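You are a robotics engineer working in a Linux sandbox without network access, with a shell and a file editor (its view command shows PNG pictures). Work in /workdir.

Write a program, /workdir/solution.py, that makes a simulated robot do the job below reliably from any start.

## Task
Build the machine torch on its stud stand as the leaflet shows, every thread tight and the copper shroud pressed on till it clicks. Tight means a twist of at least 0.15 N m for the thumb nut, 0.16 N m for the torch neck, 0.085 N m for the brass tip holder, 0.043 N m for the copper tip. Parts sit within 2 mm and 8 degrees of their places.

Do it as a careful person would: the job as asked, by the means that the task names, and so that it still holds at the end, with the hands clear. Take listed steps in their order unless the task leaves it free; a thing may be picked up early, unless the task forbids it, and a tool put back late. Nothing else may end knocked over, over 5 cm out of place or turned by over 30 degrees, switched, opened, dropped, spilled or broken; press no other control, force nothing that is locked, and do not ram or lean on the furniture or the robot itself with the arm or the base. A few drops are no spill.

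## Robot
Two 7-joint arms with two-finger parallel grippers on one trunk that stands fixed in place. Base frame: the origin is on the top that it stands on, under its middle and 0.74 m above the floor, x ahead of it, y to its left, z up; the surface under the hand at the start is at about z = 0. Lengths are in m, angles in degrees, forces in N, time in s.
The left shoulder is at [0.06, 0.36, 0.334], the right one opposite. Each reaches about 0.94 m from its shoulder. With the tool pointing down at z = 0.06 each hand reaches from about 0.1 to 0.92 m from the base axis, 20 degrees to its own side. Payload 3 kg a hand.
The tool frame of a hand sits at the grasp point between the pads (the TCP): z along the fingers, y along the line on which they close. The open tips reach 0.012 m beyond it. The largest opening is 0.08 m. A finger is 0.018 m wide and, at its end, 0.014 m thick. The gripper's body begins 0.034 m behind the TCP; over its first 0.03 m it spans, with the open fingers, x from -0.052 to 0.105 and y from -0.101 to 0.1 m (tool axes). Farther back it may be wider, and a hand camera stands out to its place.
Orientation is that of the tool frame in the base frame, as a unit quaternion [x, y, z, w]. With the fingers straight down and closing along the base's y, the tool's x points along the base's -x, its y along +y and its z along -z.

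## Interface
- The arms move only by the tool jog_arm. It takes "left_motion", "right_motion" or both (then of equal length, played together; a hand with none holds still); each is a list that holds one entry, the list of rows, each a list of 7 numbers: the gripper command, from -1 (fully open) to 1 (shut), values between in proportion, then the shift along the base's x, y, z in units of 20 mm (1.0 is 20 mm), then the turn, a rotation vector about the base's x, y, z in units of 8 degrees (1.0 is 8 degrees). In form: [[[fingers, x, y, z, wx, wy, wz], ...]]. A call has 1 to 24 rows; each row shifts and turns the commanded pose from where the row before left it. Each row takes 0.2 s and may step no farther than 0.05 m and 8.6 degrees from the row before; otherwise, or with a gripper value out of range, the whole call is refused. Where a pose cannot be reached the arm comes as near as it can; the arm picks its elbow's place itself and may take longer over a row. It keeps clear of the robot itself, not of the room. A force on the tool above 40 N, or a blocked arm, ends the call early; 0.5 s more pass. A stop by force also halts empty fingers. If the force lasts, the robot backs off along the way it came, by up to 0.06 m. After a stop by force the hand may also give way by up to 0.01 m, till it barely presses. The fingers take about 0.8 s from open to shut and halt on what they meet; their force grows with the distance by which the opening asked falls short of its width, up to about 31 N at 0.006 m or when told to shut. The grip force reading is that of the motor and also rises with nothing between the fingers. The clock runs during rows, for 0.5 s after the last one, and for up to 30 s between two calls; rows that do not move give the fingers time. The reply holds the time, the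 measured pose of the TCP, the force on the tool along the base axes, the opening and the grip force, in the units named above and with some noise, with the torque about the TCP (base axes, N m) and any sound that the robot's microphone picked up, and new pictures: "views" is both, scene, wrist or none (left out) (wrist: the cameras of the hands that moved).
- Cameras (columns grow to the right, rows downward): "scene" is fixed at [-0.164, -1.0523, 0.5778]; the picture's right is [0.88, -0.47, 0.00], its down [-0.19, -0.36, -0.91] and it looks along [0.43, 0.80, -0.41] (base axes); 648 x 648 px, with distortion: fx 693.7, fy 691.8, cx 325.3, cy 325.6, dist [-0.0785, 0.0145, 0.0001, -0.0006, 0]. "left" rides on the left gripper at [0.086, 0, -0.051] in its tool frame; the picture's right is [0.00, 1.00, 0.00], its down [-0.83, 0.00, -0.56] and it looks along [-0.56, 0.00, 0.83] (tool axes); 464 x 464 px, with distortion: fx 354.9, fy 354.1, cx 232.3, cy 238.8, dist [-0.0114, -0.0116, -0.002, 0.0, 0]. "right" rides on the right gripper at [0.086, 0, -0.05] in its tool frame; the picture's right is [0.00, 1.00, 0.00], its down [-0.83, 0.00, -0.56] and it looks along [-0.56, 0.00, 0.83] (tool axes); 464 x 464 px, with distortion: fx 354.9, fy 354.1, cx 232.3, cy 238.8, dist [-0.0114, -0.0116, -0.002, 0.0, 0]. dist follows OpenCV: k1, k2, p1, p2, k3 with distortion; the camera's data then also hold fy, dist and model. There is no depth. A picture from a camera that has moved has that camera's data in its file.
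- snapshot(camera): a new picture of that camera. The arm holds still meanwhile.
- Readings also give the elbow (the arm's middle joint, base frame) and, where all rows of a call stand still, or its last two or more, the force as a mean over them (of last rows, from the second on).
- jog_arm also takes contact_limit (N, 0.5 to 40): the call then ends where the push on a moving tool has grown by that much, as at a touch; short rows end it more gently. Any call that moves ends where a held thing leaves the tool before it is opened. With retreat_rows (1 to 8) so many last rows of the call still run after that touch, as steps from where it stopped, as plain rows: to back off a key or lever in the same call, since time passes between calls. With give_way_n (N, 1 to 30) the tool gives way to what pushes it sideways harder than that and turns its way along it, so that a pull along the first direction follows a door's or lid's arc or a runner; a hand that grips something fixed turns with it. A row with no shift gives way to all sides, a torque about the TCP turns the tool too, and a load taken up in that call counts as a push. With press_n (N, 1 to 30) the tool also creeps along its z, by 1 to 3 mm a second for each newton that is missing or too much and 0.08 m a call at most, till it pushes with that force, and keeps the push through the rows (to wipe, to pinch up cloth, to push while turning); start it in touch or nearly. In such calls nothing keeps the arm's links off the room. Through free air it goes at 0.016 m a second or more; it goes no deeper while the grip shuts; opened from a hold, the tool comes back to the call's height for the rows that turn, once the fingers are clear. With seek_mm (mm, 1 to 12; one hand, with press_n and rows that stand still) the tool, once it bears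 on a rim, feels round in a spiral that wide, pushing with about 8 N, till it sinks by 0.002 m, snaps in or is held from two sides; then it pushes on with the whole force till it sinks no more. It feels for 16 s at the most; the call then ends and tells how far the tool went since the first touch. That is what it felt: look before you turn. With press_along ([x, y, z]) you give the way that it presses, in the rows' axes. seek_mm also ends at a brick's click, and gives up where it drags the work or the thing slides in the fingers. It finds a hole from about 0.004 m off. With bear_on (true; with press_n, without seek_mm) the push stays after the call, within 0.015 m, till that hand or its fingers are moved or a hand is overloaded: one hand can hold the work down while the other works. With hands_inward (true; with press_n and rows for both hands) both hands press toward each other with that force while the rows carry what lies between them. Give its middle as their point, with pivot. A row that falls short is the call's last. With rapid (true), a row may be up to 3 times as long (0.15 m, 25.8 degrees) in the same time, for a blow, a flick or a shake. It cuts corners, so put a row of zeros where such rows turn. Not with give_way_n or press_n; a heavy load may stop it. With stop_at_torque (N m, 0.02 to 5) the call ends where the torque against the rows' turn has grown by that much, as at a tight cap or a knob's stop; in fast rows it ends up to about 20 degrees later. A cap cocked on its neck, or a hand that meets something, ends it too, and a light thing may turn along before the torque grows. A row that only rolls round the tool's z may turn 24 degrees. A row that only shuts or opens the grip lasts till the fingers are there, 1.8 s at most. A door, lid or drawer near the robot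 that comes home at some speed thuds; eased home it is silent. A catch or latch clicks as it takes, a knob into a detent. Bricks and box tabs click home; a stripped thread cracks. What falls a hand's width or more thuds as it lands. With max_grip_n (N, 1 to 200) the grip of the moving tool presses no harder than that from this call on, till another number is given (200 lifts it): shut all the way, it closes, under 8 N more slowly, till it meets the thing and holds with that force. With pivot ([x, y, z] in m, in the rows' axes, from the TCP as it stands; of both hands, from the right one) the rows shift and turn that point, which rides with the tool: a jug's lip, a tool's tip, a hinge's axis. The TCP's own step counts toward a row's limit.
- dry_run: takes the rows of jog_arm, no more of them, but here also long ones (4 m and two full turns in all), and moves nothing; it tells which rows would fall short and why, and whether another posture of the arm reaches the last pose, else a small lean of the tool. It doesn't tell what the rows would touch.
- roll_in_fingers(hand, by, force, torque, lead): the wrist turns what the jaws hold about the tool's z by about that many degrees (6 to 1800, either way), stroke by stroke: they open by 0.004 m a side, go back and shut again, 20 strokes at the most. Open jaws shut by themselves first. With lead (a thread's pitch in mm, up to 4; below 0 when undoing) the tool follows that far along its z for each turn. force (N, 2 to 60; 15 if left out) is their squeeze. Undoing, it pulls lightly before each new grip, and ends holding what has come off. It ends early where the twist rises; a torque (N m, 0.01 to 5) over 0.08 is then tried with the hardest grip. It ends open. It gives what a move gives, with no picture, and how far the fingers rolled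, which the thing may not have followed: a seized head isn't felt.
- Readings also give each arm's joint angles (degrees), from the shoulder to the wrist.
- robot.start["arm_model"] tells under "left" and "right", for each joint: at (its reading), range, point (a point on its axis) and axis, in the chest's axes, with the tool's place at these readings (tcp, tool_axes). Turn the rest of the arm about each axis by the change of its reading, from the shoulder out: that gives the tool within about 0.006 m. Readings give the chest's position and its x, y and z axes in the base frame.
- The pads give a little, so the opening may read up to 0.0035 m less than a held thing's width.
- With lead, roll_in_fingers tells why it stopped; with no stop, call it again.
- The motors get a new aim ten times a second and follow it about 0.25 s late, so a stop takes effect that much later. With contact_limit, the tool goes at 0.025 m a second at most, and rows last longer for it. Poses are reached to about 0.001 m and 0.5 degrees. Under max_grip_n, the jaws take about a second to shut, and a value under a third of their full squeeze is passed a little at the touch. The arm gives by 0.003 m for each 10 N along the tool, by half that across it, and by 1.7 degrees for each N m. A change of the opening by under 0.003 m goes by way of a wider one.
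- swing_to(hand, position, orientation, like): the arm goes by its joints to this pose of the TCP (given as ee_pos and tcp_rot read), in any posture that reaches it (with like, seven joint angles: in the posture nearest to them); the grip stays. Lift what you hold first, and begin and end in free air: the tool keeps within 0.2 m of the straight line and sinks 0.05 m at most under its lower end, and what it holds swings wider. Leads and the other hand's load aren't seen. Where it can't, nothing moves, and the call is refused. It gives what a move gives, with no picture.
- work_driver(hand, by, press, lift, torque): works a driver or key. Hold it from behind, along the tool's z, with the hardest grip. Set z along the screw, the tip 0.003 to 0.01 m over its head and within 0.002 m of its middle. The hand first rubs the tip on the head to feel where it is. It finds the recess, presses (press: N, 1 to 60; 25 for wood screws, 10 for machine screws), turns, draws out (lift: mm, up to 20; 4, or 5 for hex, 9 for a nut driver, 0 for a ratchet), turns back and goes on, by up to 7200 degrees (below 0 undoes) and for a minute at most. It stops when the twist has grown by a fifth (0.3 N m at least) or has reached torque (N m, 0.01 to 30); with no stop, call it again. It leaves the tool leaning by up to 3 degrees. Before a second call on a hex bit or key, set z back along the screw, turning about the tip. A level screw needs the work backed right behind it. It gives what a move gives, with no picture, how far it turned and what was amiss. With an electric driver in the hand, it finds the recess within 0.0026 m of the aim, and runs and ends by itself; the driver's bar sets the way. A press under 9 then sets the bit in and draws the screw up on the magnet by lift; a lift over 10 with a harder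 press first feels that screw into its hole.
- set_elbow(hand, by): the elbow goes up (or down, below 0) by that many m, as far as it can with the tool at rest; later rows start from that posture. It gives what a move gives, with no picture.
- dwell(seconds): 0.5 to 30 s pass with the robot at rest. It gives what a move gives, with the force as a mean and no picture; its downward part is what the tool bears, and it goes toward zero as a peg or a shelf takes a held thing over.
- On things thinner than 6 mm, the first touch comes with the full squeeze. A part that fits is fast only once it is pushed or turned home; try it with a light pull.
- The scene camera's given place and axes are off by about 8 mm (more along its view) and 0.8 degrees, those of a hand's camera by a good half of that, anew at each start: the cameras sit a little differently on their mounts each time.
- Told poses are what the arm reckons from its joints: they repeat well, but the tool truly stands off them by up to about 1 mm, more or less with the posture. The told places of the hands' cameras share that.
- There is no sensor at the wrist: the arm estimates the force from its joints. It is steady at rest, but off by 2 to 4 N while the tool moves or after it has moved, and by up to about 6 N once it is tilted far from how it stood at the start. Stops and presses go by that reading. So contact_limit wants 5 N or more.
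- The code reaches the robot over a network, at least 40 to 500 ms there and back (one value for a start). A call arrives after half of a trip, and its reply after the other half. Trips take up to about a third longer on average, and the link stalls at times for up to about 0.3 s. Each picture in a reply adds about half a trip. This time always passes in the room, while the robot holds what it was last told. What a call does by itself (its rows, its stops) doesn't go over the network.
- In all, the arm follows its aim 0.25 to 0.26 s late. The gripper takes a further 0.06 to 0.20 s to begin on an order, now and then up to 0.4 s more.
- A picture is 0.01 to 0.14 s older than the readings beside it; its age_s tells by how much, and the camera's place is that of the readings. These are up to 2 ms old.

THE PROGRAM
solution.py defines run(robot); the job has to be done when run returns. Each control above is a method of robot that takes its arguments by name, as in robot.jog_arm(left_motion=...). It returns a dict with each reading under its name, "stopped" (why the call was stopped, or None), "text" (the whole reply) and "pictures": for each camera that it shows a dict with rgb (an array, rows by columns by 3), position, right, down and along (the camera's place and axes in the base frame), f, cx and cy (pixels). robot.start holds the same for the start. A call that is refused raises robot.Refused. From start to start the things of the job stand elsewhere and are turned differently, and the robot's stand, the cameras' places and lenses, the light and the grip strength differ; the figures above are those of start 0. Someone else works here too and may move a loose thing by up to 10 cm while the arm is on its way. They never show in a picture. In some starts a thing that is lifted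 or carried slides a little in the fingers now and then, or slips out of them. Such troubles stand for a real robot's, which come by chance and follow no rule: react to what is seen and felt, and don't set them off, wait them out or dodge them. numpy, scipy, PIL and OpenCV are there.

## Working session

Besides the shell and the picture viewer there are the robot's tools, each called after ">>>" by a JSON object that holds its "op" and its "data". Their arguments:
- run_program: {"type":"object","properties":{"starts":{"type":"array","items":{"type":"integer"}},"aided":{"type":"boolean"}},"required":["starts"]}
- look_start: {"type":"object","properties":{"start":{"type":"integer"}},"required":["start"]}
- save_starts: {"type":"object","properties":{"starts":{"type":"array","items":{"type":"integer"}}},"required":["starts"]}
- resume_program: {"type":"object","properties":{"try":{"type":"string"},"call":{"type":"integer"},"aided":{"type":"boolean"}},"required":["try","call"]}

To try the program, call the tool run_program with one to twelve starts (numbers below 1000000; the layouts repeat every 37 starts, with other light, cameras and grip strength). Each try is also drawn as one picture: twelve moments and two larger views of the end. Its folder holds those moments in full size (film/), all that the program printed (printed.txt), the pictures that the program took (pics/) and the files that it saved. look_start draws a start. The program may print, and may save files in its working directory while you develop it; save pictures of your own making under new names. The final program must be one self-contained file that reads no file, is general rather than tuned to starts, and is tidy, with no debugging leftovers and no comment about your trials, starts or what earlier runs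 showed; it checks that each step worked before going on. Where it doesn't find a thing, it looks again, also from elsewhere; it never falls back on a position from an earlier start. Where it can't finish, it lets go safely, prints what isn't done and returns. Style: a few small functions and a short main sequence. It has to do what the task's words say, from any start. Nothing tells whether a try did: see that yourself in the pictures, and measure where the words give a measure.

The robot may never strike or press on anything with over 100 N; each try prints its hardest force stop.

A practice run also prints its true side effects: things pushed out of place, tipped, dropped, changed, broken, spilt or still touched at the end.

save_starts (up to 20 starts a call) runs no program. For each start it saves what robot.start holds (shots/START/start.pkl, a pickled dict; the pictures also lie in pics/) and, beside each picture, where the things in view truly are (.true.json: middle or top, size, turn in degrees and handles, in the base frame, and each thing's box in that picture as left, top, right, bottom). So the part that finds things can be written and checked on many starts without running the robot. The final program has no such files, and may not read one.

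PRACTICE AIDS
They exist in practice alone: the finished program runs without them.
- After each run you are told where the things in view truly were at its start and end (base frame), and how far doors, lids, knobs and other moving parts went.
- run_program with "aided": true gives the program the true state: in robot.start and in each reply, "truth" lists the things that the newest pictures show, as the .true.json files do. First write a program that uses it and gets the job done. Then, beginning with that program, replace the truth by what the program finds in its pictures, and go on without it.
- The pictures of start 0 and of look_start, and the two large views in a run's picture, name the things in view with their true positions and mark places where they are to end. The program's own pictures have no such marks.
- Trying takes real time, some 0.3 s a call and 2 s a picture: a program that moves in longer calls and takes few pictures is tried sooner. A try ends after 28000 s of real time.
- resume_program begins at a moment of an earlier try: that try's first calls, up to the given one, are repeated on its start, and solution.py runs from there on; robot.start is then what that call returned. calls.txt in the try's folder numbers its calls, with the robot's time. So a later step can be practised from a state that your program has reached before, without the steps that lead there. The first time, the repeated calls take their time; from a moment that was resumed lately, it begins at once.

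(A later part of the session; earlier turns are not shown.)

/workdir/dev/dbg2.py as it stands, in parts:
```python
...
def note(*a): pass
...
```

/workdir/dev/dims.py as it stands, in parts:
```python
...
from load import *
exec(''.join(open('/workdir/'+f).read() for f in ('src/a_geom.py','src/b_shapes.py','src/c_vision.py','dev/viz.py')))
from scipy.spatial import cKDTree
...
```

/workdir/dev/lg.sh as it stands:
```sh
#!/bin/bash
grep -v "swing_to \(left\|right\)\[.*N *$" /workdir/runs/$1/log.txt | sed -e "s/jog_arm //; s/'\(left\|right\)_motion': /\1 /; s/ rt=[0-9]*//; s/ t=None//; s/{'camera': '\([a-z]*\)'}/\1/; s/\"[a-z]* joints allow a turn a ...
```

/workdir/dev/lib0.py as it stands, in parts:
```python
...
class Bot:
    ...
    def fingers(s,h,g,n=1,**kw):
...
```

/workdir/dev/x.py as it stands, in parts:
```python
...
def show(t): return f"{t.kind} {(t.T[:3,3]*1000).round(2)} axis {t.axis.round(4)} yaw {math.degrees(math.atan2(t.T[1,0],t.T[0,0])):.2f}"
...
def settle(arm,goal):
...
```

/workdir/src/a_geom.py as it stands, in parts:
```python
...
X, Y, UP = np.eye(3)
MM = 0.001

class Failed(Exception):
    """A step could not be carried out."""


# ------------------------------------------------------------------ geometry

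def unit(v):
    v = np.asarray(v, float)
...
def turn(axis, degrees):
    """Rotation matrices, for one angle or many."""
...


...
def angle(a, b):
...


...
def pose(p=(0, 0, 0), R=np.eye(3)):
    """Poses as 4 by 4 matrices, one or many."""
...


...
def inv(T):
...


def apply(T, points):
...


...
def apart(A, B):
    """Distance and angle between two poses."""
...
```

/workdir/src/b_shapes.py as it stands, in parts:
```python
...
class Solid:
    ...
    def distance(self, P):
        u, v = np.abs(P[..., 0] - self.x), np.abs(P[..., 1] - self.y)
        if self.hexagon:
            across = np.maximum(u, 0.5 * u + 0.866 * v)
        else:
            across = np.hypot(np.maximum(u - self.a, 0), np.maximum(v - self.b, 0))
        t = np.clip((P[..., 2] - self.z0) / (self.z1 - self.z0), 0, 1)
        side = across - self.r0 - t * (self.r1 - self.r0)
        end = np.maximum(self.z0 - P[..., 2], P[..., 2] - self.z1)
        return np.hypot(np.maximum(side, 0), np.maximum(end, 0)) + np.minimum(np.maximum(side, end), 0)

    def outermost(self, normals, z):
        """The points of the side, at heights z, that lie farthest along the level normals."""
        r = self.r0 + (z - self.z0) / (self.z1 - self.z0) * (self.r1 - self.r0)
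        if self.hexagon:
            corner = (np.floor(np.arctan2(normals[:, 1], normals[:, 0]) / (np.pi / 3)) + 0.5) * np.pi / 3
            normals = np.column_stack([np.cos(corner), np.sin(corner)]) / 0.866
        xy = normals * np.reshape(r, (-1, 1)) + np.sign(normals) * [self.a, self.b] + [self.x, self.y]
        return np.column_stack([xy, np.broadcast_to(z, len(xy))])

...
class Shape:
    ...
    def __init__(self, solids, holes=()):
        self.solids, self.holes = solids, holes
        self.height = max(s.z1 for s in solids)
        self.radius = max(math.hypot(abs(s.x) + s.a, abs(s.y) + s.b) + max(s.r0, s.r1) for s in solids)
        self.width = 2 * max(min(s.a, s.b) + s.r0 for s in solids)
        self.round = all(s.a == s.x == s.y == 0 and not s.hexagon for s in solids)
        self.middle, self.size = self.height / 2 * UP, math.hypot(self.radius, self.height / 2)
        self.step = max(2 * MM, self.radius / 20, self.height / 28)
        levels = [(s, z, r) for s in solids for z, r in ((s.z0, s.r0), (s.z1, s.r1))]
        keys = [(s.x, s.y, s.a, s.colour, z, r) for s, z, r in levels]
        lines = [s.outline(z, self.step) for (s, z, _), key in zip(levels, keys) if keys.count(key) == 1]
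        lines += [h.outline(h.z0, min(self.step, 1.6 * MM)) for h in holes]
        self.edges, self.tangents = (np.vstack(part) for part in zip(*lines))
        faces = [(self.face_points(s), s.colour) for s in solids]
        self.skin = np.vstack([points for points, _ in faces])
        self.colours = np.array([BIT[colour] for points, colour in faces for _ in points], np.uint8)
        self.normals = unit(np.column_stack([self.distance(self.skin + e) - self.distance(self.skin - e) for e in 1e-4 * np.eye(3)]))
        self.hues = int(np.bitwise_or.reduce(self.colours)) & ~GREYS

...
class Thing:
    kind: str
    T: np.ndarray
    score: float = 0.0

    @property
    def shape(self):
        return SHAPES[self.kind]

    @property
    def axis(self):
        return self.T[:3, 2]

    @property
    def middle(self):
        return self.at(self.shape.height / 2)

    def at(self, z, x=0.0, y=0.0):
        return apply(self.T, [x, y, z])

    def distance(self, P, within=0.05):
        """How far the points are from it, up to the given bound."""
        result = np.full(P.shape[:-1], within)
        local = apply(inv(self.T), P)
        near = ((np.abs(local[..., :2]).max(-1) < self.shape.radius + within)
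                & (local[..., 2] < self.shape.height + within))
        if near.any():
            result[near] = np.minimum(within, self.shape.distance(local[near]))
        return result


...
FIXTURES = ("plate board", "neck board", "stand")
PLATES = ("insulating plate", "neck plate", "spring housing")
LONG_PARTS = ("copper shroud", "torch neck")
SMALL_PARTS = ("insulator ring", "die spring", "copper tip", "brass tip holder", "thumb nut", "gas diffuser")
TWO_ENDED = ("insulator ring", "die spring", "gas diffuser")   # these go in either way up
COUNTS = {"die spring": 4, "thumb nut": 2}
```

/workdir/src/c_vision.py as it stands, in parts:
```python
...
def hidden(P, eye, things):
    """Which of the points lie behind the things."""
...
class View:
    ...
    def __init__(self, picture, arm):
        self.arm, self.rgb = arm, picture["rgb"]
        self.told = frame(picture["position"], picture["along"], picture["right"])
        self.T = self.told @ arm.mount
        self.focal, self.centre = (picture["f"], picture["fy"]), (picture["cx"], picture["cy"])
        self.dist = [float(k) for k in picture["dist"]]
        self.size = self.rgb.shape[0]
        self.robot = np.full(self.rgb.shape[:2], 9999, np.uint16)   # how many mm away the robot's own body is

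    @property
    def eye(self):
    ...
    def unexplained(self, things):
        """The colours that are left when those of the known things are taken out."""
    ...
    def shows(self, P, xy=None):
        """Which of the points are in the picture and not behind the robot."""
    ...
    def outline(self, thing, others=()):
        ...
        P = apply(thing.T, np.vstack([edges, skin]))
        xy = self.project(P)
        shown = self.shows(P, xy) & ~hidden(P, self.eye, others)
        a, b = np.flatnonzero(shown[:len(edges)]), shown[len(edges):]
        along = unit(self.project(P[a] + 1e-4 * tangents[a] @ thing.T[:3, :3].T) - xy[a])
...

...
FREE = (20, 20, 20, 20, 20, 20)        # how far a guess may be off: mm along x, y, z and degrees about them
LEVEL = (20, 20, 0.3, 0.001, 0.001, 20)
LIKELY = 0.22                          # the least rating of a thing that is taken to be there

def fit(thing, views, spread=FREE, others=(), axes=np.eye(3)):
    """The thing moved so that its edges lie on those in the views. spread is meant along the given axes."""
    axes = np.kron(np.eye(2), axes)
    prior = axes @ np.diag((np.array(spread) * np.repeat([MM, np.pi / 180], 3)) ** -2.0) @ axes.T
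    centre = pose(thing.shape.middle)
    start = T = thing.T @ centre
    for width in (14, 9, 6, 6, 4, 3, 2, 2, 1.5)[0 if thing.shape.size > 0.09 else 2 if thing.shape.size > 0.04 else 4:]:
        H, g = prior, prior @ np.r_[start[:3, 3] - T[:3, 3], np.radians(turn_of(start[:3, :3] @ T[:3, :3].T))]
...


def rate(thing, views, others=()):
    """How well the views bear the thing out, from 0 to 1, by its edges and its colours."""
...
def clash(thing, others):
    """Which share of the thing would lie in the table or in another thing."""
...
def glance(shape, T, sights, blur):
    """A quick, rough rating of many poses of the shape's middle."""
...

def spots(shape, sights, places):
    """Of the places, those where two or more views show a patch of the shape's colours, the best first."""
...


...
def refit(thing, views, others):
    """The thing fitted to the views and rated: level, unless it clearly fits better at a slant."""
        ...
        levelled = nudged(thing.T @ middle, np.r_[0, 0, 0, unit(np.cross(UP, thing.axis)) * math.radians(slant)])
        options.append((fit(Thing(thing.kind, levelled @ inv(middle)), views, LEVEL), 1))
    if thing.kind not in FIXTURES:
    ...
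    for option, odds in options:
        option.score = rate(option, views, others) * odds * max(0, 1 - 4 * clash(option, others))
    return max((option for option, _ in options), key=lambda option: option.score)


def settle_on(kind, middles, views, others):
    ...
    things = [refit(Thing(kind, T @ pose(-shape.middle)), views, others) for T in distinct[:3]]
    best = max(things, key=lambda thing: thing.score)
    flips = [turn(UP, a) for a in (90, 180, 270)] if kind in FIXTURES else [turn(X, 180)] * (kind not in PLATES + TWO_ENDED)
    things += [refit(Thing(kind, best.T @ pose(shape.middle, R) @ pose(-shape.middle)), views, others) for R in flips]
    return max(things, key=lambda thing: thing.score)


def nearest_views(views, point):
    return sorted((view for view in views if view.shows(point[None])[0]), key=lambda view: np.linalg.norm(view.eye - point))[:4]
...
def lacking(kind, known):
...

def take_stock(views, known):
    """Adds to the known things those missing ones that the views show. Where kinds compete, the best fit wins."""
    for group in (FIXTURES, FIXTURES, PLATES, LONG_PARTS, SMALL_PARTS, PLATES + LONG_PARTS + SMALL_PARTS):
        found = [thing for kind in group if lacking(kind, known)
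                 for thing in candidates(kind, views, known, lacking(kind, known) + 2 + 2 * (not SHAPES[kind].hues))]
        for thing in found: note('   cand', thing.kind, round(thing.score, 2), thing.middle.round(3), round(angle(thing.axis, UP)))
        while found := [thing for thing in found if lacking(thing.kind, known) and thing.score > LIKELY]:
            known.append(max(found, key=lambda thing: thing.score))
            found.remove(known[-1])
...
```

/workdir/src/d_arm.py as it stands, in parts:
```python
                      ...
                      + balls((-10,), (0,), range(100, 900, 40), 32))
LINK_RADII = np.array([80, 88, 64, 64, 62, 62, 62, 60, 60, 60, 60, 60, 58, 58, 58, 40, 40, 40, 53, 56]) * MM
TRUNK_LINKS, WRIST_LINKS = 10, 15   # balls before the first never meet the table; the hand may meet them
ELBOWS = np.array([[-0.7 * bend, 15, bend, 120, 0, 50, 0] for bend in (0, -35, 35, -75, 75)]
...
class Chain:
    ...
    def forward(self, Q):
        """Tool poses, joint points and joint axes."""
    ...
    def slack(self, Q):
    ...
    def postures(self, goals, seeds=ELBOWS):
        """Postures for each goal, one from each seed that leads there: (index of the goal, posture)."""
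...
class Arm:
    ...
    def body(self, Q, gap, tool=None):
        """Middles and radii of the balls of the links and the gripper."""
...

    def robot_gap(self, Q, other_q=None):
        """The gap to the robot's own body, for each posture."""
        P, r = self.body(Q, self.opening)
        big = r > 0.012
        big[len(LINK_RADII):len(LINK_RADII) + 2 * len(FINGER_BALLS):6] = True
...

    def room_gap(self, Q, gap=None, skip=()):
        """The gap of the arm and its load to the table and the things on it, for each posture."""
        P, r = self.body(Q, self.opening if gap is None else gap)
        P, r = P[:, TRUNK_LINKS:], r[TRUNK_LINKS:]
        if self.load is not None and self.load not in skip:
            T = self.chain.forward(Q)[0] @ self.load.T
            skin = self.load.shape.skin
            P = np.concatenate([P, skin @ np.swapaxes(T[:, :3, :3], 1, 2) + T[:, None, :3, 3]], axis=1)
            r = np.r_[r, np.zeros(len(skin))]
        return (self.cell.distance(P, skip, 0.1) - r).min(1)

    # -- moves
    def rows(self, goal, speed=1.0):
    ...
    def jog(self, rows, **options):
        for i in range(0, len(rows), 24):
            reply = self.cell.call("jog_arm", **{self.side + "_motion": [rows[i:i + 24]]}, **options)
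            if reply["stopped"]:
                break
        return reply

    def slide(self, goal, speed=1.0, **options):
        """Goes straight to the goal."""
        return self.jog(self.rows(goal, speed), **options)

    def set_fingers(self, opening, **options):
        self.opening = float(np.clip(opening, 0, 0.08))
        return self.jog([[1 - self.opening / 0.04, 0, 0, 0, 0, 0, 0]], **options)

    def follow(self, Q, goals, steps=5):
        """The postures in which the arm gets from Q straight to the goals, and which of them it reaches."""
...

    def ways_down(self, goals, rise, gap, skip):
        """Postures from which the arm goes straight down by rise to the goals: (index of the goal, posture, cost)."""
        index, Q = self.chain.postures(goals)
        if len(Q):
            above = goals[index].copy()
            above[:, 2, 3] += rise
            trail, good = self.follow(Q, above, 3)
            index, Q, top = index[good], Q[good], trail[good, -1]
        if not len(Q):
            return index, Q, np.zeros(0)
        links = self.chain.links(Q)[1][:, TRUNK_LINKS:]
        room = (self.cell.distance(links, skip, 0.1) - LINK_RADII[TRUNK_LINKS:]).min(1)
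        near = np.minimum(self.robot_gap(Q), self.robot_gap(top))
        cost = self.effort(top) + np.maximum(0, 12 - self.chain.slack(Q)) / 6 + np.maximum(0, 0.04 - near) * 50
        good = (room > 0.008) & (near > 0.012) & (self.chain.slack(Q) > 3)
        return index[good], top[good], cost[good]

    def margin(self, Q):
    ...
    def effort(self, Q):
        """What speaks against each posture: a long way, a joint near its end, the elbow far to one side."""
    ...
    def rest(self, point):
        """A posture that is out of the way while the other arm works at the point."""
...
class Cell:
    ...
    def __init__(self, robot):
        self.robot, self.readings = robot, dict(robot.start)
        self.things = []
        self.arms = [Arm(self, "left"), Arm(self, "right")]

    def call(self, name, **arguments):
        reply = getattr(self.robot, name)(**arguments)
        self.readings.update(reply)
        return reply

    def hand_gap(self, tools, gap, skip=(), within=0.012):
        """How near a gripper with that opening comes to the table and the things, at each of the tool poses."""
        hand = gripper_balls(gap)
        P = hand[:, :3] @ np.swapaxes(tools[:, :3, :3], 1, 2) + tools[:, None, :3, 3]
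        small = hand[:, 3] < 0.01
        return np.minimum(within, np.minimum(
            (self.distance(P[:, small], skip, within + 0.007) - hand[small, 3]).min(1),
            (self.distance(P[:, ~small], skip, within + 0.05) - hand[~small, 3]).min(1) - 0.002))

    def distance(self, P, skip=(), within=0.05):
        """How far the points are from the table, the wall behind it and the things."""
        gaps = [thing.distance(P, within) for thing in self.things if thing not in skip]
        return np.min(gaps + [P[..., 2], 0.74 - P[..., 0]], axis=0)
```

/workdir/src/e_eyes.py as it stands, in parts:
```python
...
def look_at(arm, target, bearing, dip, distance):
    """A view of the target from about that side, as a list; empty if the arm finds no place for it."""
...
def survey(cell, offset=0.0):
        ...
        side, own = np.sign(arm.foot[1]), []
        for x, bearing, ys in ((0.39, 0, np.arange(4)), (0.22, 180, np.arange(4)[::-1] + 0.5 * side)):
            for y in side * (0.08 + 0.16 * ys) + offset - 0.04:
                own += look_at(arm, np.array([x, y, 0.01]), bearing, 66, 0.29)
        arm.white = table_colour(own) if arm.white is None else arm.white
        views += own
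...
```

```bash
cd /workdir && for r in 014 016; do echo == $r; grep -E "^   P|turned|HEIGHT|CHECK|DEPTH" runs/${r}_start24/log.txt | cut -c1-110 | head -100; done | head -150; dev/lg.sh 016_start24 420 | grep -n -A14 "CHECKPOINT hover copper tip" | head -40
```

```text
== 014
   P 10 -0.08 0.021 [2.6, 1.5, -0.2]  []
   P 20 -0.12 0.021 [2.8, 0.8, -0.8]  []
   P 30 -0.09 0.021 [3.1, 0.5, -0.2]  []
   P 40 -0.09 0.021 [2.9, 0.5, -2.2]  []
   P 50 -0.04 0.021 [4.2, 0.5, -2.0]  []
   P 60 -0.04 0.021 [2.4, -0.4, -1.3]  []
   P 70 -0.08 0.021 [2.1, 1.2, -1.1]  []
   P 80 -0.14 0.021 [2.2, -0.4, -0.2]  []
   P 90 -0.07 0.021 [3.2, -1.2, -1.0]  []
   P 100 -0.1 0.021 [3.2, 0.3, -1.4]  []
   P 110 -0.04 0.021 [3.0, 0.0, -1.2]  []
   P 120 -0.09 0.021 [3.2, 0.6, -0.5]  []
   P 130 -0.1 0.021 [4.0, 1.5, -0.8]  []
   P 140 -0.1 0.021 [2.5, 1.2, 0.9]  []
   P 150 -0.13 0.021 [2.5, 0.6, 0.4]  []
   P 160 -0.09 0.021 [2.8, 0.3, -1.8]  []
   P 170 -0.08 0.021 [3.7, 1.5, -0.5]  []
   P 180 -0.1 0.021 [3.2, 0.3, -0.9]  []
   P 190 -0.11 0.021 [4.2, 0.8, -0.3]  []
   P 200 -0.11 0.021 [4.2, 2.0, 1.2]  []
   P 210 -0.09 0.021 [4.3, 0.4, -0.2]  []
   P 220 -0.16 0.021 [2.6, 1.3, -0.8]  []
   P 230 -0.14 0.021 [1.8, -0.3, -1.2]  []
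   P 240 -0.16 0.021 [1.4, 1.1, -0.4]  []
   P 250 -0.2 0.021 [2.4, -0.7, -0.6]  []
   P 260 -0.17 0.021 [2.9, -0.7, -0.3]  []
   P 270 -0.15 0.021 [1.7, -0.5, 0.0]  []
   turned 89.8 q [-27.5  77.9  81.5 138.8 -87.4  75.6  61.4]
   P 10 -0.16 0.0207 [0.9, 0.6, -0.1]  []
   P 20 -0.09 0.0207 [-0.7, -0.1, -1.0]  []
   P 30 -0.14 0.0207 [-0.9, 0.3, -0.6]  []
   P 40 -0.07 0.0207 [-1.3, 2.1, -0.5]  []
   P 50 0.08 0.0207 [-0.7, 1.6, -0.9]  []
   P 60 0.09 0.0207 [1.2, -1.3, -0.1]  []
   P 70 0.12 0.0207 [-1.3, 1.3, -0.3]  []
   P 80 0.2 0.0207 [-0.7, -0.7, -0.1]  []
   P 90 0.1 0.0211 [1.0, -0.4, -0.7]  []
   P 100 -0.19 0.0209 [1.0, 0.3, -1.0]  []
   P 110 0.18 0.0207 [1.9, -4.7, -1.5]  []
   P 120 0.26 0.0211 [2.1, -3.3, -0.6]  []
   P 130 -0.01 0.021 [1.7, -3.0, -1.7]  []
   P 140 0.07 0.0207 [0.4, -0.7, 1.2]  []
   P 150 -0.05 0.021 [1.0, -3.4, -0.5]  []
   P 160 -0.08 0.021 [0.5, -1.0, -0.2]  []
   P 170 -0.05 0.0207 [-0.7, 0.3, 0.8]  []
   P 180 0.01 0.021 [-1.8, 1.1, -0.4]  []
   P 190 -0.02 0.021 [-0.1, -0.3, -2.7]  []
   P 200 0.07 0.0207 [0.6, 3.2, 2.6]  []
   P 210 0.01 0.021 [1.0, -1.8, 0.1]  []
   P 220 0.02 0.021 [0.6, -0.8, -1.1]  []
   P 230 0.05 0.0207 [-0.2, -0.5, -1.8]  []
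   P 240 0.13 0.021 [0.0, 0.2, -0.1]  []
   P 250 -0.05 0.0211 [0.2, 0.9, -0.9]  []
   P 260 0.12 0.0207 [1.3, 1.1, -0.3]  []
   P 270 0.2 0.021 [-0.6, -2.9, -0.3]  []
== 016
CHECKPOINT hover insulator ring 450
DEPTH [ 0.0141 -0.3026  0.7014]
CHECKPOINT hover brass tip holder 475
DEPTH [ 0.3812  0.4118 -3.0938]
   turned -120.4 q [  92.9   -8.6  -38.6  153.4   -8.9   34.  -137.2]
   turned 119.6 q [ 68.6  -6.8 -13.3 153.4  -2.3  33.8  97.9]
HEIGHT brass tip holder [290.57  19.57 152.36] axis [-0. -0.  1.] yaw 5.06 25.1
   turned -119.8 q [  91.    -8.2  -36.5  153.6   -8.7   33.5 -138. ]
   turned 119.7 q [ 66.9  -6.7 -11.5 153.6  -2.6  33.1  97.9]
HEIGHT brass tip holder [290.61  19.46 151.63] axis [ 0. -0.  1.] yaw 9.25 25.5
   turned -120.0 q [  89.8   -7.9  -35.2  153.8   -8.5   32.9 -138. ]
   turned 119.8 q [ 66.6  -6.7 -11.2 153.9  -2.3  32.6  97.6]
HEIGHT brass tip holder [290.62  19.52 150.87] axis [-0. -0.  1.] yaw 9.25 25.8
   turned -119.7 q [  89.4   -7.8  -34.8  153.8   -8.3   32.9 -138.2]
   turned 119.4 q [ 66.7  -6.3 -11.2 153.6  -3.   32.8  98.7]
HEIGHT brass tip holder [290.55  19.68 149.94] axis [ 0. -0.  1.] yaw 5.30 25.1
   turned 150.7 q [ 78.4  -6.9 -23.3 154.   -5.6  32.4 -50.5]
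CHECKPOINT seated brass tip holder 498
   turned -120.1 q [ 65.1  -6.4  -9.5 153.8  -2.5  32.5  67.3]
HEIGHT brass tip holder [290.42  19.6  148.83] axis [-0. -0.  1.] yaw -7.11 33.0
   P 5 -0.09 0.0129 [0.1, 0.4, -1.2]  []
   P 10 0.0 0.0128 [0.9, -0.9, 0.0]  []
   P 15 -0.1 0.0125 [1.5, 0.8, -0.8]  []
   P 20 -0.16 0.0123 [1.3, 0.1, -1.1]  []
   P 25 0.01 0.0123 [1.2, 0.2, -0.6]  []
   P 30 -0.02 0.0122 [2.3, -0.1, -1.4]  []
   P 35 0.17 0.0123 [0.4, -1.0, -2.1]  []
   P 40 0.18 0.0125 [0.0, 0.1, 0.3]  []
   P 45 0.11 0.0128 [0.3, -0.1, -1.4]  []
   P 50 0.07 0.0129 [1.5, -1.1, -1.3]  []
   P 55 0.05 0.013 [1.4, 0.3, -2.3]  []
   P 60 -0.07 0.0129 [0.8, -0.7, -0.5]  []
   P 65 0.0 0.0128 [0.6, -0.8, -0.3]  []
   P 70 -0.08 0.0125 [1.1, 1.2, -3.4]  []
   P 75 -0.1 0.0123 [1.4, -0.2, -1.7]  []
   P 80 0.12 0.0123 [1.2, 0.4, -2.4]  []
HEIGHT brass tip holder [290.4   19.85 148.77] axis [0. 0. 1.] yaw 43.37 37.0
CHECKPOINT done brass tip holder 521
CHECKPOINT hover gas diffuser 544
DEPTH [ 0.5369 -0.0367  1.3886]
CHECKPOINT diffuser 549
CHECKPOINT hover copper tip 569
DEPTH [ 0.3528  0.6449 -2.6429]
   turned 7.7 q [ 65.9  -9.5 -10.4 153.4  -3.1  35.9  90.5]
   turned -78.5 q [-25.4 -63.9  81.8 147.3  68.9  72.3 118.5]
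HEIGHT copper tip [290.7   20.02 169.44] axis [ 0. -0.  1.] yaw -1.80 10.9
   turned -119.6 q [ -8.2 -21.8  67.6 152.   32.1  40.9 -98. ]
   turned 119.4 q [-25.4 -63.9  81.9 147.6  69.7  72.2 118.6]
HEIGHT copper tip [289.94  19.6  167.7 ] axis [-0.  0.  1.] yaw 1.03 -6.7
   turned -119.8 q [ -8.8 -22.2  68.3 152.2  33.5  40.6 -98.9]
   turned 119.4 q [-25.6 -64.   82.1 147.5  69.8  72.3 118.8]
HEIGHT copper tip [290.1   19.66 165.76] axis [0. 0. 1.] yaw 0.96 -4.8
   turned -119.4 q [ -9.8 -22.4  69.3 152.   33.9  40.9 -99.2]
   turned 119.5 q [-25.8 -64.2  82.2 147.5  70.2  72.7 118.3]
HEIGHT copper tip [289.92  19.56 165.79] axis [0. 0. 1.] yaw 0.85 -4.9
   turned -119.6 q [ -10.8  -22.9   70.3  151.9   34.9   41.3 -100.1]
   turned 119.7 q [-25.9 -64.8  82.3 147.4  70.2  73.1 118.3]
HEIGHT copper tip [290.21  19.71 162.01] axis [-0. -0.  1.] yaw 1.58 -6.4
   turned -119.7 q [-11.5 -23.   71.1 151.7  35.1  41.5 -99.9]
   turned 120.0 q [-25.9 -64.9  82.5 147.6  70.9  72.9 117.8]
HEIGHT copper tip [290.15  19.69 157.56] axis [-0. -0.  1.] yaw -0.33 -6.6
   turned 71.8 q [-24.1 -55.   82.3 148.1  64.4  64.4  49.4]
CHECKPOINT seated copper tip 602
   turned -73.2 q [-25.7 -65.3  82.5 147.4  70.6  73.  119.1]
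HEIGHT copper tip [290.15  19.71 158.97] axis [0. 0. 1.] yaw 0.93 -5.9
   P 5 -0.11 0.009 [1.5, 0.3, -1.2]  []
   P 10 -0.02 0.009 [1.2, 0.9, -0.8]  []
   P 15 0.04 0.009 [0.9, -0.6, -0.4]  []
   P 20 -0.08 0.009 [0.6, -1.9, -0.7]  []
   P 25 -0.12 0.009 [0.6, -0.7, -2.5]  []
   P 30 -0.03 0.0088 [-0.8, 0.0, -0.7]  []
   P 35 -0.01 0.009 [1.9, -0.8, -0.5]  []
   P 40 0.1 0.009 [-1.0, 1.4, -0.8]  []
   P 45 0.07 0.0087 [0.9, 1.0, 0.4]  []
   P 50 0.01 0.009 [-0.2, 0.4, -1.1]  []
   P 55 -0.03 0.009 [1.7, 1.1, -1.0]  []
   P 60 -0.02 0.0089 [0.4, 0.9, -1.1]  []
   P 65 -0.09 0.009 [0.7, 0.8, -0.7]  []
   P 70 -0.09 0.009 [-0.3, 0.4, -0.3]  []
   P 75 0.03 0.0088 [1.6, 0.4, -0.3]  []
   P 80 0.07 0.0089 [1.4, 3.0, -0.1]  []
HEIGHT copper tip [290.31  19.57 157.03] axis [-0.  0.  1.] yaw 1.14 -1.2
CHECKPOINT done copper tip 625
188:CHECKPOINT hover copper tip 569
189-#570 t=996.8 {left 1x[1.0, -0.008, 0.018, -1.193, -0.005, 0.02, 0.014], contact_limit: 5} p=[0.2902, 0.0201, 0.1899] F=[1.2, 0.8, -0.6] M=[0.04, 0.15, 0.03] g=0.0093 15.7N STOP 1 (left hand): TOUCH  
190-DEPTH [ 0.3528  0.6449 -2.6429]
191-#571 snapshot left   
192-#572 t=998.6 {left 10x[1.0, 0.0, 0.0, -0.003, 0.011, 0.004, -3.0], stop_at_torque: 0.1} p=[0.2905, 0.02, 0.1899] F=[-0.6, 1.9, -1.3] M=[-0.1, 0.0, 0.0] g=0.0093 15.8N STOP 2 (left hand): the torque grew by the amount asked  
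193-   turned 7.7 q [ 65.9  -9.5 -10.4 153.4  -3.1  35.9  90.5]
194-#573 t=999.9 {left 1x[0.543, 0.0, 0.0, 0.0, 0.0, 0.0, 0.0]} p=[0.2905, 0.0201, 0.1899] F=[1.0, 1.8, -0.9] M=[-0.07, 0.04, -0.08] g=0.0183 0.1N   
195-#574 t=1003.1 {left 10x[0.543, -0.0, 0.0, 0.0, -0.007, 0.004, 3.0]} p=[0.2904, 0.0205, 0.1898] F=[0.1, 0.0, -1.2] M=[0.09, 0.04, -0.16] g=0.0183 0.0N  {left hand out of reach, approached as far as the arm can: "row 4 (row 4: the arm would meet the robots body; short by 0.0 m and 18.0 degrees)"} 
196-   turned -78.5 q [-25.4 -63.9  81.8 147.3  68.9  72.3 118.5]
197-#575 snapshot left   
198-HEIGHT copper tip [290.7   20.02 169.44] axis [ 0. -0.  1.] yaw -1.80 10.9
199-#576 t=1005.4 {left 1x[1.0, 0.0, 0.0, 0.0, 0.0, 0.0, 0.0], max_grip_n: 20} p=[0.2902, 0.0204, 0.19] F=[0.2, 0.9, -1.0] M=[0.04, 0.07, -0.16] g=0.0092 19.6N   
200-#577 t=1008.3 {left 10x[1.0, 0.0, -0.0, -0.003, 0.01, -0.007, -3.0], stop_at_torque: 0.1} p=[0.2904, 0.0206, 0.1894] F=[-0.3, 0.7, 2.5] M=[0.18, 0.01, -0.12] g=0.0092 19.8N   
201-   turned -119.6 q [ -8.2 -21.8  67.6 152.   32.1  40.9 -98. ]
202-#578 t=1009.6 {left 1x[0.543, 0.0, 0.0, 0.0, 0.0, 0.0, 0.0]} p=[0.2902, 0.0206, 0.1892] F=[-0.2, 1.6, -1.6] M=[-0.02, -0.01, 0.01] g=0.0181 0.0N   
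```

```bash
cd /workdir && for r in runs/0[01]*_start24; do dev/lg.sh $(basename $r) 700 | grep -B1 -A2 "roll_in_fingers" | cut -c1-560; done | head -50
```

```text
CHECKPOINT nut touches 314
#315 t=576.4 roll_in_fingers {hand: left, by: 720, force: 15, torque: 0.17, lead: 1.0} p=[0.2901, -0.0268, 0.0959] F=[0.7, 0.2, -0.9] M=[0.1, 0.05, -0.12] g=0.0338 0.0N  {fingers rolled: 720.0, strokes: 5} 
DEPTH [ 0.0427  1.3028 -6.5603]
#316 snapshot left   
#317 t=626.0 roll_in_fingers {hand: left, by: 720, force: 15, torque: 0.17, lead: 1.0} p=[0.2901, -0.0275, 0.0954] F=[-0.9, 0.5, -0.5] M=[0.07, -0.11, -0.06] g=0.0328 0.0N  {fingers rolled: 720.0, strokes: 5} 
DEPTH [ 0.0427  0.6028 -7.0603]
#318 snapshot left   
   MZ [-0.0442  0.0383 -0.1317] [0.0421 0.054  0.0172]
#353 t=654.7 roll_in_fingers {hand: left, by: 1800, force: 15, torque: 0.18, lead: 1.0} p=[0.2903, -0.0274, 0.0862] F=[0.9, 0.7, -0.6] M=[-0.07, 0.08, -0.22] g=0.033 0.0N  {fingers rolled: 1040.0, strokes: 7} 
#354 snapshot left   
CHECKPOINT tight 354
```

```bash
cd /workdir && git status 2>/dev/null | head -2; ls src dev known | head -80; cat dev/e9.py dev/e8.py | head -70
```

```text
dev:
at.py
cols.py
cons.py
cover.py
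crops.py
data.py
dbg.py
dbg2.py
dims.py
dims2.py
e1.py
e2.py
e3.py
e4.py
e5.py
e6.py
e7.py
e8.py
e9.py
harness.py
lg.sh
lib0.py
load.py
mont.py
off.py
parts.py
sh.py
tf.sh
tfind.py
truth.py
viz.py
x.py

known:
0.pkl
1.pkl
10.pkl
11.pkl
12.pkl
13.pkl
14.pkl
15.pkl
16.pkl
17.pkl
18.pkl
19.pkl
2.pkl
20.pkl
21.pkl
22.pkl
23.pkl
24.pkl
25.pkl
26.pkl
27.pkl
29.pkl
3.pkl
30.pkl
31.pkl
32.pkl
33.pkl
34.pkl
35.pkl
36.pkl
4.pkl
5.pkl
6.pkl
7.pkl
8.pkl
9.pkl

src:
a_geom.py
b_shapes.py
c_vision.py
d_arm.py
e_eyes.py
def run(robot):
    robot=Logged(robot,671); cell,ex=restore(robot,'019_start24',671); L,R=cell.arms; boards(cell)
    L.set_fingers(0.03); R.set_fingers(0.03); out=[]
    for arm in (L,R):
        note(arm.other.travel(np.array([-150,5,0,120,0,60,-45.])))
        for b,z,tilt,up,yaw in ((0,.02,0,0,0),(0,.02,25,0,0),(0,.03,33,0,0),(0,.065,50,0,0),(0,.02,40,1,0),(0,.02,25,0,35),(45,.02,25,0,0),(70,.02,25,0,0),(-30,.02,25,0,0),(0,.02,0,0,50)):
            Rz=turn(UP,b+yaw); ori=Rz@frame([0,0,0],turn([0,1,0],tilt)@-UP,[-1 if up else 1,0,0])[:3,:3]
            T=pose(R.foot+heading(b)*0.185+(z+0.04)*UP,ori)
            i,Q=arm.chain.postures(T[None]); ok=False
            c=arm.effort(Q)-np.minimum(arm.robot_gap(Q),0.04)*100 if len(Q) else []
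            for k in np.argsort(c)[:3]:
                if arm.travel(Q[k]): ok=True; break
            if not ok: note('no go',arm.side,b,z,tilt,up,yaw,len(Q)); continue
            T=arm.T; g=1-arm.opening/0.04
            rows=[[g,0,0,-2,0,0,0]]+[[g,*(-heading(b)*0.2).tolist(),0,0,0]]*23
            r=robot.dry_run(**{arm.side+'_motion':[rows]}); import re
            m=re.search(r'\(row (\d+): ([^;]*)',r['text']); n=int(m.group(1)) if m else 25
            G=shifted(T,-0.04*UP-heading(b)*0.004*(n-1.5))
            trail,good=arm.follow(arm.q[None],G[None],12); q=trail[0,-1]
            P,rr=arm.body(q,arm.opening,G); Po,ro=R.body(R.q if arm is L else q,0.03)
            D=np.linalg.norm(P[0,16:,None]-Po[0][None,:9],axis=-1)-rr[16:,None]-ro[:9]
            note('PROBE',arm.side,b,z,tilt,up,yaw,'row',n,m and m.group(2),'r',round(np.linalg.norm((G[:2,3]-R.foot[:2]))*1000),'gap',round(D.min()*1000),np.add(np.unravel_index(D.argmin(),D.shape),(16,0)),q.round(),good,r['text'][-70:] if m else '')
            out.append((arm.side,G,q,R.q,m and m.group(2)))
    import pickle; pickle.dump(out,open('probes.pkl','wb'))
def probe(cell,arm,goal,n=24,label=''):
    T=arm.T; shift=goal[:3,3]-T[:3,3]
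    rows=[[1-arm.opening/0.04,*(shift/n/0.02).tolist(),0,0,0]]*n
    r=cell.robot.dry_run(**{arm.side+'_motion':[rows]})
    trail,good=arm.follow(arm.q[None],goal[None],n)
    P,rr=arm.body(trail[0],arm.opening); Po,ro=arm.other.body(arm.other.q,arm.other.opening)
    D=np.linalg.norm(P[:,7:,None]-Po[0][None,None],axis=-1)-rr[7:,None]-ro
    nf=len(LINK_RADII)+2*len(FINGER_BALLS)
    note('PROBE',label,r['text'][:420].replace('\n',' | '))
    note('  gaps',[(k+1,round(D[k].min()*1000),tuple(int(v) for v in np.add(np.unravel_index(D[k].argmin(),D[k].shape),(7,0)))) for k in range(1,n,2)],'fingers',len(LINK_RADII),nf)
def run(robot):
    robot=Logged(robot,671); cell,ex=restore(robot,'019_start24',671); L,R=cell.arms; boards(cell)
    L.set_fingers(0.03); R.set_fingers(0.03)
    for q1 in (-160,-90):
        note(R.travel(np.array([q1,10,0,110,0,60,-45.])), R.T[:3,3])
        for z,tilt,x in ((0.03,0,[1,0,0]),(0.03,20,[1,0,0]),(0.03,-30,[-1,0,0]),(0.03,0,[0,1,0])):
            zz=turn([0,1,0],abs(tilt))@-UP
            T=frame([0.30,-0.36,0.09],zz,x)
            if L.go_to_any([T]) is None: note('no go',z,tilt,x); continue
            T=L.T
            # dry rows: first leave the board, then toward the base
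            L.slide(frame([0.235,-0.36,0.06],zz,x)) if q1<-100 else None
            probe(cell,L,frame([0.115,-0.36,z],zz,x),label=(q1,z,tilt,x,L.T[:3,3]))
            L.slide(T)
    M=np.array([0.36,0.0,0.40]); L.set_fingers(0.012); R.set_fingers(0.02)
    for k,(zl,xl,zr,xr) in enumerate((([0,-0.7,-0.7],[0,0.7,-0.7],[0,0.7,-0.7],[0,-0.7,-0.7]),([0,-0.7,-0.7],[0,0.7,-0.7],[0,0.7,-0.7],[-1,0,0]),([0,-0.87,-0.5],[0,0.7,-0.7],[0,0.87,-0.5],[-1,0,0]))):
        zl,zr=unit(zl),unit(zr)
        TL=frame(M-0.09*zl,zl,xl); TR=frame(M-0.09*zr,zr,xr)
        note('CASE',k,L.go_to_any([TL]),R.go_to_any([TR]))
        L.slide(frame(M-0.007*zl,zl,xl))
        probe(cell,R,frame(M+0.006*zr,zr,xr),label=k); L.slide(TL)
```

```bash
cd /workdir && cp -r src src_old1 && python3 - <<'E'
def sub(path,pairs):
    s=open(path).read()
    for a,b in pairs:
        assert s.count(a)==1,(path,a,s.count(a))
        s=s.replace(a,b)
    open(path,'w').write(s)

sub('src/a_geom.py',[('''class Failed(Exception):
    """A step could not be carried out."""
''','''class Failed(Exception):
    """The job cannot go on."""


class Mishap(Exception):
    """Something went wrong that another try may put right."""
''')])

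sub('src/b_shapes.py',[
("across = np.maximum(u, 0.5 * u + 0.866 * v)","across = np.maximum(v, 0.5 * v + 0.866 * u)"),
("corner = (np.floor(np.arctan2(normals[:, 1], normals[:, 0]) / (np.pi / 3)) + 0.5) * np.pi / 3",
 "corner = np.round(np.arctan2(normals[:, 1], normals[:, 0]) / (np.pi / 3)) * np.pi / 3"),
("        self.step = max(2 * MM,","        self.corners = np.vstack([s.corners for s in solids])\n        self.step = max(2 * MM,"),
('''    def distance(self, P, within=0.05):
        """How far the points are from it, up to the given bound."""
        result = np.full(P.shape[:-1], within)
        local = apply(inv(self.T), P)
        near = ((np.abs(local[..., :2]).max(-1) < self.shape.radius + within)
                & (local[..., 2] < self.shape.height + within))
        if near.any():
            result[near] = np.minimum(within, self.shape.distance(local[near]))
        return result
''','''    @property
    def box(self):
        """Its least and greatest x, y and z."""
        corners = apply(self.T, self.shape.corners)
        return corners.min(0), corners.max(0)

    def distance(self, P, within=0.05):
        """How far the points are from it, up to the given bound."""
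        result, (low, high) = np.full(P.shape[:-1], within), self.box
        near = np.all([np.abs(P[..., i] - (low[i] + high[i]) / 2) < (high[i] - low[i]) / 2 + within for i in range(3)], axis=0)
        if near.any():
            result[near] = np.minimum(within, self.shape.distance(apply(inv(self.T), P[near])))
        return result
'''),
('''TWO_ENDED = (''','''PARTS = PLATES + LONG_PARTS + SMALL_PARTS
TWO_ENDED = ('''),
])

sub('src/c_vision.py',[
("        self.size = self.rgb.shape[0]\n","        self.size = self.rgb.shape[0]\n        self.carried = arm.carried\n"),
("        shown = self.shows(P, xy) & ~hidden(P, self.eye, others)\n",
 "        covers = [*others, *(load for load in self.carried if load.kind != thing.kind)]\n        shown = self.shows(P, xy) & ~hidden(P, self.eye, covers)\n"),
('''def fit(thing, views, spread=FREE, others=(), axes=np.eye(3)):
    """The thing moved so that its edges lie on those in the views. spread is meant along the given axes."""
    axes = np.kron(np.eye(2), axes)
    prior = axes @ np.diag((np.array(spread) * np.repeat([MM, np.pi / 180], 3)) ** -2.0) @ axes.T
    centre = pose(thing.shape.middle)
    start = T = thing.T @ centre
''','''def leeway(spread, axes):
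    """A matrix whose columns are the shifts and turns that the spread allows along the axes."""
    return np.kron(np.eye(2), axes) * np.array(spread) * np.repeat([MM, np.pi / 180], 3)


def fit(thing, views, spread=FREE, others=(), axes=np.eye(3), first=None):
    """The thing moved so that its edges lie on those in the views, beginning with its middle at first."""
    prior = inv(leeway(spread, axes) @ leeway(spread, axes).T)
    centre = pose(thing.shape.middle)
    start = thing.T @ centre
    T = start if first is None else first
'''),
('''def spots(shape, sights, places):''','''def track(thing, views, spread, others, axes=np.eye(3)):
    """The thing found again, and rated, where it may have moved by about the spread."""
    rng, best = np.random.default_rng(0), thing.T @ pose(thing.shape.middle)
    sights = [(view, view.unexplained(others)) for view in views]
    for scale in (1.5, 0.6, 0.25):
        steps = scale * rng.normal(0, 1, (200, 6)) @ leeway(spread, axes).T * (np.arange(200) > 0)[:, None]
        T = pose(best[:3, 3] + steps[:, :3], Rotation.from_rotvec(steps[:, 3:]).as_matrix() @ best[:3, :3])
        best = T[glance(thing.shape, T, sights, 0.3 * scale * max(spread[:3]) * MM).argmax()]
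    options = [fit(thing, views, spread, others, axes, first) for first in (None, best)]
    for option in options:
        option.score = rate(option, views, others)
    return options[int(options[1].score > 1.1 * options[0].score)]


def spots(shape, sights, places):'''),
('''        option.score = rate(option, views, others) * odds * max(0, 1 - 4 * clash(option, others))
''','''        option.score = rate(option, views, others) * odds * max(0, 1 - 4 * clash(option, others))
'''),
("options.append((fit(Thing(thing.kind, levelled @ inv(middle)), views, LEVEL), 1))",
 "options.append((fit(Thing(thing.kind, levelled @ inv(middle)), views, LEVEL), 1.4 if thing.kind in FIXTURES else 1))"),
('''    best = max(things, key=lambda thing: thing.score)
    flips = [turn(UP, a) for a in (90, 180, 270)] if kind in FIXTURES else [turn(X, 180)] * (kind not in PLATES + TWO_ENDED)
    things += [refit(Thing(kind, best.T @ pose(shape.middle, R) @ pose(-shape.middle)), views, others) for R in flips]
    return max(things, key=lambda thing: thing.score)
''','''    flips = [turn(UP, a) for a in (90, 180, 270)] if kind in FIXTURES else [turn(X, 180)] * (kind not in PLATES + TWO_ENDED)
    for _ in range(2 if kind in FIXTURES else 1):
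        best = max(things, key=lambda thing: thing.score)
        things += [refit(Thing(kind, best.T @ pose(shape.middle, R) @ pose(-shape.middle)), views, others) for R in flips]
    return max(things, key=lambda thing: thing.score)
'''),
('''def take_stock(views, known):
    """Adds to the known things those missing ones that the views show. Where kinds compete, the best fit wins."""
    for group in (FIXTURES, FIXTURES, PLATES, LONG_PARTS, SMALL_PARTS, PLATES + LONG_PARTS + SMALL_PARTS):
''','''def take_stock(views, known, mistaken=()):
    """Adds to the known things those missing ones that the views show. Where kinds compete, the best fit wins."""
    def worth(thing):
        return thing.score / (1 + any(m.kind == thing.kind and apart(m.T, thing.T)[0] < 0.015 for m in mistaken))

    for group in (FIXTURES, FIXTURES, PLATES, LONG_PARTS, SMALL_PARTS, PARTS):
'''),
("        for thing in found: note('   cand', thing.kind, round(thing.score, 2), thing.middle.round(3), round(angle(thing.axis, UP)))\n",""),
("lacking(thing.kind, known) and thing.score > LIKELY]:\n            known.append(max(found, key=lambda thing: thing.score))",
 "lacking(thing.kind, known) and worth(thing) > LIKELY]:\n            known.append(max(found, key=worth))"),
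])

sub('src/d_arm.py',[
("LINK_RADII = np.array([80, 88, 64, 64, 62,","LINK_RADII = np.array([90, 98, 74, 74, 62,"),
('''    @property
    def other(self):''','''    @property
    def carried(self):
        """A list of the held thing, as it is in the room."""
        return [] if self.load is None else [Thing(self.load.kind, self.T @ self.load.T)]

    @property
    def other(self):'''),
('''    def robot_gap(self, Q, other_q=None):
        """The gap to the robot's own body, for each posture."""
        P, r = self.body(Q, self.opening)
''','''    def robot_gap(self, Q, opening=None, other_q=None):
        """The gap to the robot's own body, for each posture."""
        P, r = self.body(Q, self.opening if opening is None else opening)
'''),
('''    def room_gap(self, Q, gap=None, skip=()):
        """The gap of the arm and its load to the table and the things on it, for each posture."""
        P, r = self.body(Q, self.opening if gap is None else gap)
        P, r = P[:, TRUNK_LINKS:], r[TRUNK_LINKS:]
        if self.load is not None and self.load not in skip:
            T = self.chain.forward(Q)[0] @ self.load.T
            skin = self.load.shape.skin
            P = np.concatenate([P, skin @ np.swapaxes(T[:, :3, :3], 1, 2) + T[:, None, :3, 3]], axis=1)
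            r = np.r_[r, np.zeros(len(skin))]
        return (self.cell.distance(P, skip, 0.1) - r).min(1)
''','''    def room_gap(self, Q):
        """The gap of the arm and its load to the table and the things on it, for each posture."""
        P, r = self.body(Q, self.opening)
        gap = (self.cell.distance(P[:, TRUNK_LINKS:], (), 0.1) - r[TRUNK_LINKS:]).min(1)
        if self.load is not None:
            corners = apply(self.chain.forward(Q)[0] @ self.load.T, self.load.shape.corners)
            gap = np.minimum(gap, self.cell.distance(corners).min(1))
        return gap
'''),
('''            reply = self.cell.call("jog_arm", **{self.side + "_motion": [rows[i:i + 24]]}, **options)
            if reply["stopped"]:
                break
        return reply
''','''            reply = self.cell.call("jog_arm", **{self.side + "_motion": [rows[i:i + 24]]}, **options)
            self.check_load(reply)
            if reply["stopped"]:
                break
        return reply

    def check_load(self, reply):
        """After a stop or a change of the opening, feels whether the load is still between the fingers."""
        if self.load is not None and (reply["stopped"] or self.gap < self.load.shape.width - 4 * MM):
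            self.cell.call("jog_arm", **{self.side + "_motion": [[[1, 0, 0, 0, 0, 0, 0]]]})
            if self.gap < 3 * MM:
                kind, self.load, self.cell.last_seen = self.load.kind, None, self.T[:3, 3] * [1, 1, 0]
                raise Mishap(f"the {kind} slipped out of the fingers")
'''),
('''    def set_fingers(self''','''    def settle(self, goal):
        """Goes straight to the goal, as exactly as it can."""
        for _ in range(3):
            self.slide(goal)
            distance, twist = apart(self.T, goal)
            if distance < 0.3 * MM and twist < 0.25:
                break

    def back_off(self, by):
        self.slide(self.T @ pose([0, 0, -by]))

    def set_fingers(self'''),
('''    def ways_down(self, goals, rise, gap, skip):
        """Postures from which the arm goes straight down by rise to the goals: (index of the goal, posture, cost)."""
        index, Q = self.chain.postures(goals)
        if len(Q):
            above = goals[index].copy()
            above[:, 2, 3] += rise
            trail, good = self.follow(Q, above, 3)
            index, Q, top = index[good], Q[good], trail[good, -1]
        if not len(Q):
            return index, Q, np.zeros(0)
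        links = self.chain.links(Q)[1][:, TRUNK_LINKS:]
        room = (self.cell.distance(links, skip, 0.1) - LINK_RADII[TRUNK_LINKS:]).min(1)
        near = np.minimum(self.robot_gap(Q), self.robot_gap(top))
        cost = self.effort(top) + np.maximum(0, 12 - self.chain.slack(Q)) / 6 + np.maximum(0, 0.04 - near) * 50
        good = (room > 0.008) & (near > 0.012) & (self.chain.slack(Q) > 3)
        return index[good], top[good], cost[good]
''','''    def ways_in(self, goals, starts, opening):
        """Postures at the starts from which the arm goes straight to the goals: (index of the goal, posture, cost)."""
        index, Q = self.chain.postures(goals)
        if not len(Q):
            return index, Q, np.zeros(0)
        trail, good = self.follow(Q, starts[index], 3)
        first, resting = trail[:, -1], self.other.rest(goals[0, :3, 3])
        links = self.chain.links(Q)[1][:, TRUNK_LINKS:]
        room = (self.cell.distance(links, (), 0.1) - LINK_RADII[TRUNK_LINKS:]).min(1)
        near = np.minimum(self.robot_gap(Q, opening, resting), self.robot_gap(first, opening, resting))
        cost = self.effort(first) + np.maximum(0, 12 - self.chain.slack(Q)) / 6 + np.maximum(0, 0.03 - near) * 150
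        good &= (room > 0.008) & (near > GUARD) & (self.chain.slack(Q) > 3)
        return index[good], first[good], cost[good]
'''),
("TRUNK_LINKS, WRIST_LINKS =","GUARD = 0.014   # the robot lets its parts come no nearer to each other\nTRUNK_LINKS, WRIST_LINKS ="),
('''                if reply["stopped"]:
                    return False
        return True''','''                self.check_load(reply)
                if reply["stopped"]:
                    return False
        return True'''),
('''        self.things = []
        self.arms =''','''        self.things = []        # all that is known to stand on the table
        self.built = []         # of these, the stand and the parts that are in their places
        self.mistaken = []      # what a closer look did not bear out
        self.last_seen = None   # the place where a part went missing
        self.sounds = []
        self.arms ='''),
('''        self.readings.update(reply)
        return reply
''','''        self.readings.update(reply)
        self.sounds.append(str(reply.get("heard", "")))
        return reply

    @property
    def loose(self):
        return [thing for thing in self.things if thing.kind in PARTS and thing not in self.built]

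    def around(self, thing):
        """The other things that are near enough to hide it."""
        return [other for other in self.things
                if other is not thing and other.distance(thing.middle[None], 0.3)[0] < 0.1 + thing.shape.size]
'''),
('''        gaps = [thing.distance(P, within) for thing in self.things if thing not in skip]
''','''        low, high = P.reshape(-1, 3).min(0) - within, P.reshape(-1, 3).max(0) + within
        gaps = [thing.distance(P, within) for thing in self.things
                if thing not in skip and (thing.box[0] < high).all() and (thing.box[1] > low).all()]
'''),
])

sub('src/e_eyes.py',[
('''        for x, bearing, ys in ((0.39, 0, np.arange(4)), (0.22, 180, np.arange(4)[::-1] + 0.5 * side)):
            for y in side * (0.08 + 0.16 * ys) + offset - 0.04:
                own += look_at(arm, np.array([x, y, 0.01]), bearing, 66, 0.29)
''','''        for x, bearing, ys in ((0.39, 0, np.arange(0.08, 0.6, 0.16)), (0.22, 180, np.arange(0.64, -0.04 - 0.08 * -side, -0.16))):
            for y in side * ys + offset:
                own += look_at(arm, np.array([x, y, 0.01]), bearing, 66, 0.29)
'''),
])
E
python3 -c "
import numpy as np
for side in (1,-1): print(np.arange(0.64, -0.04 - 0.08 * -side, -0.16)*side)"
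```

```text
[0.64 0.48 0.32 0.16]
[-6.40000000e-01 -4.80000000e-01 -3.20000000e-01 -1.60000000e-01
  1.11022302e-16]
```

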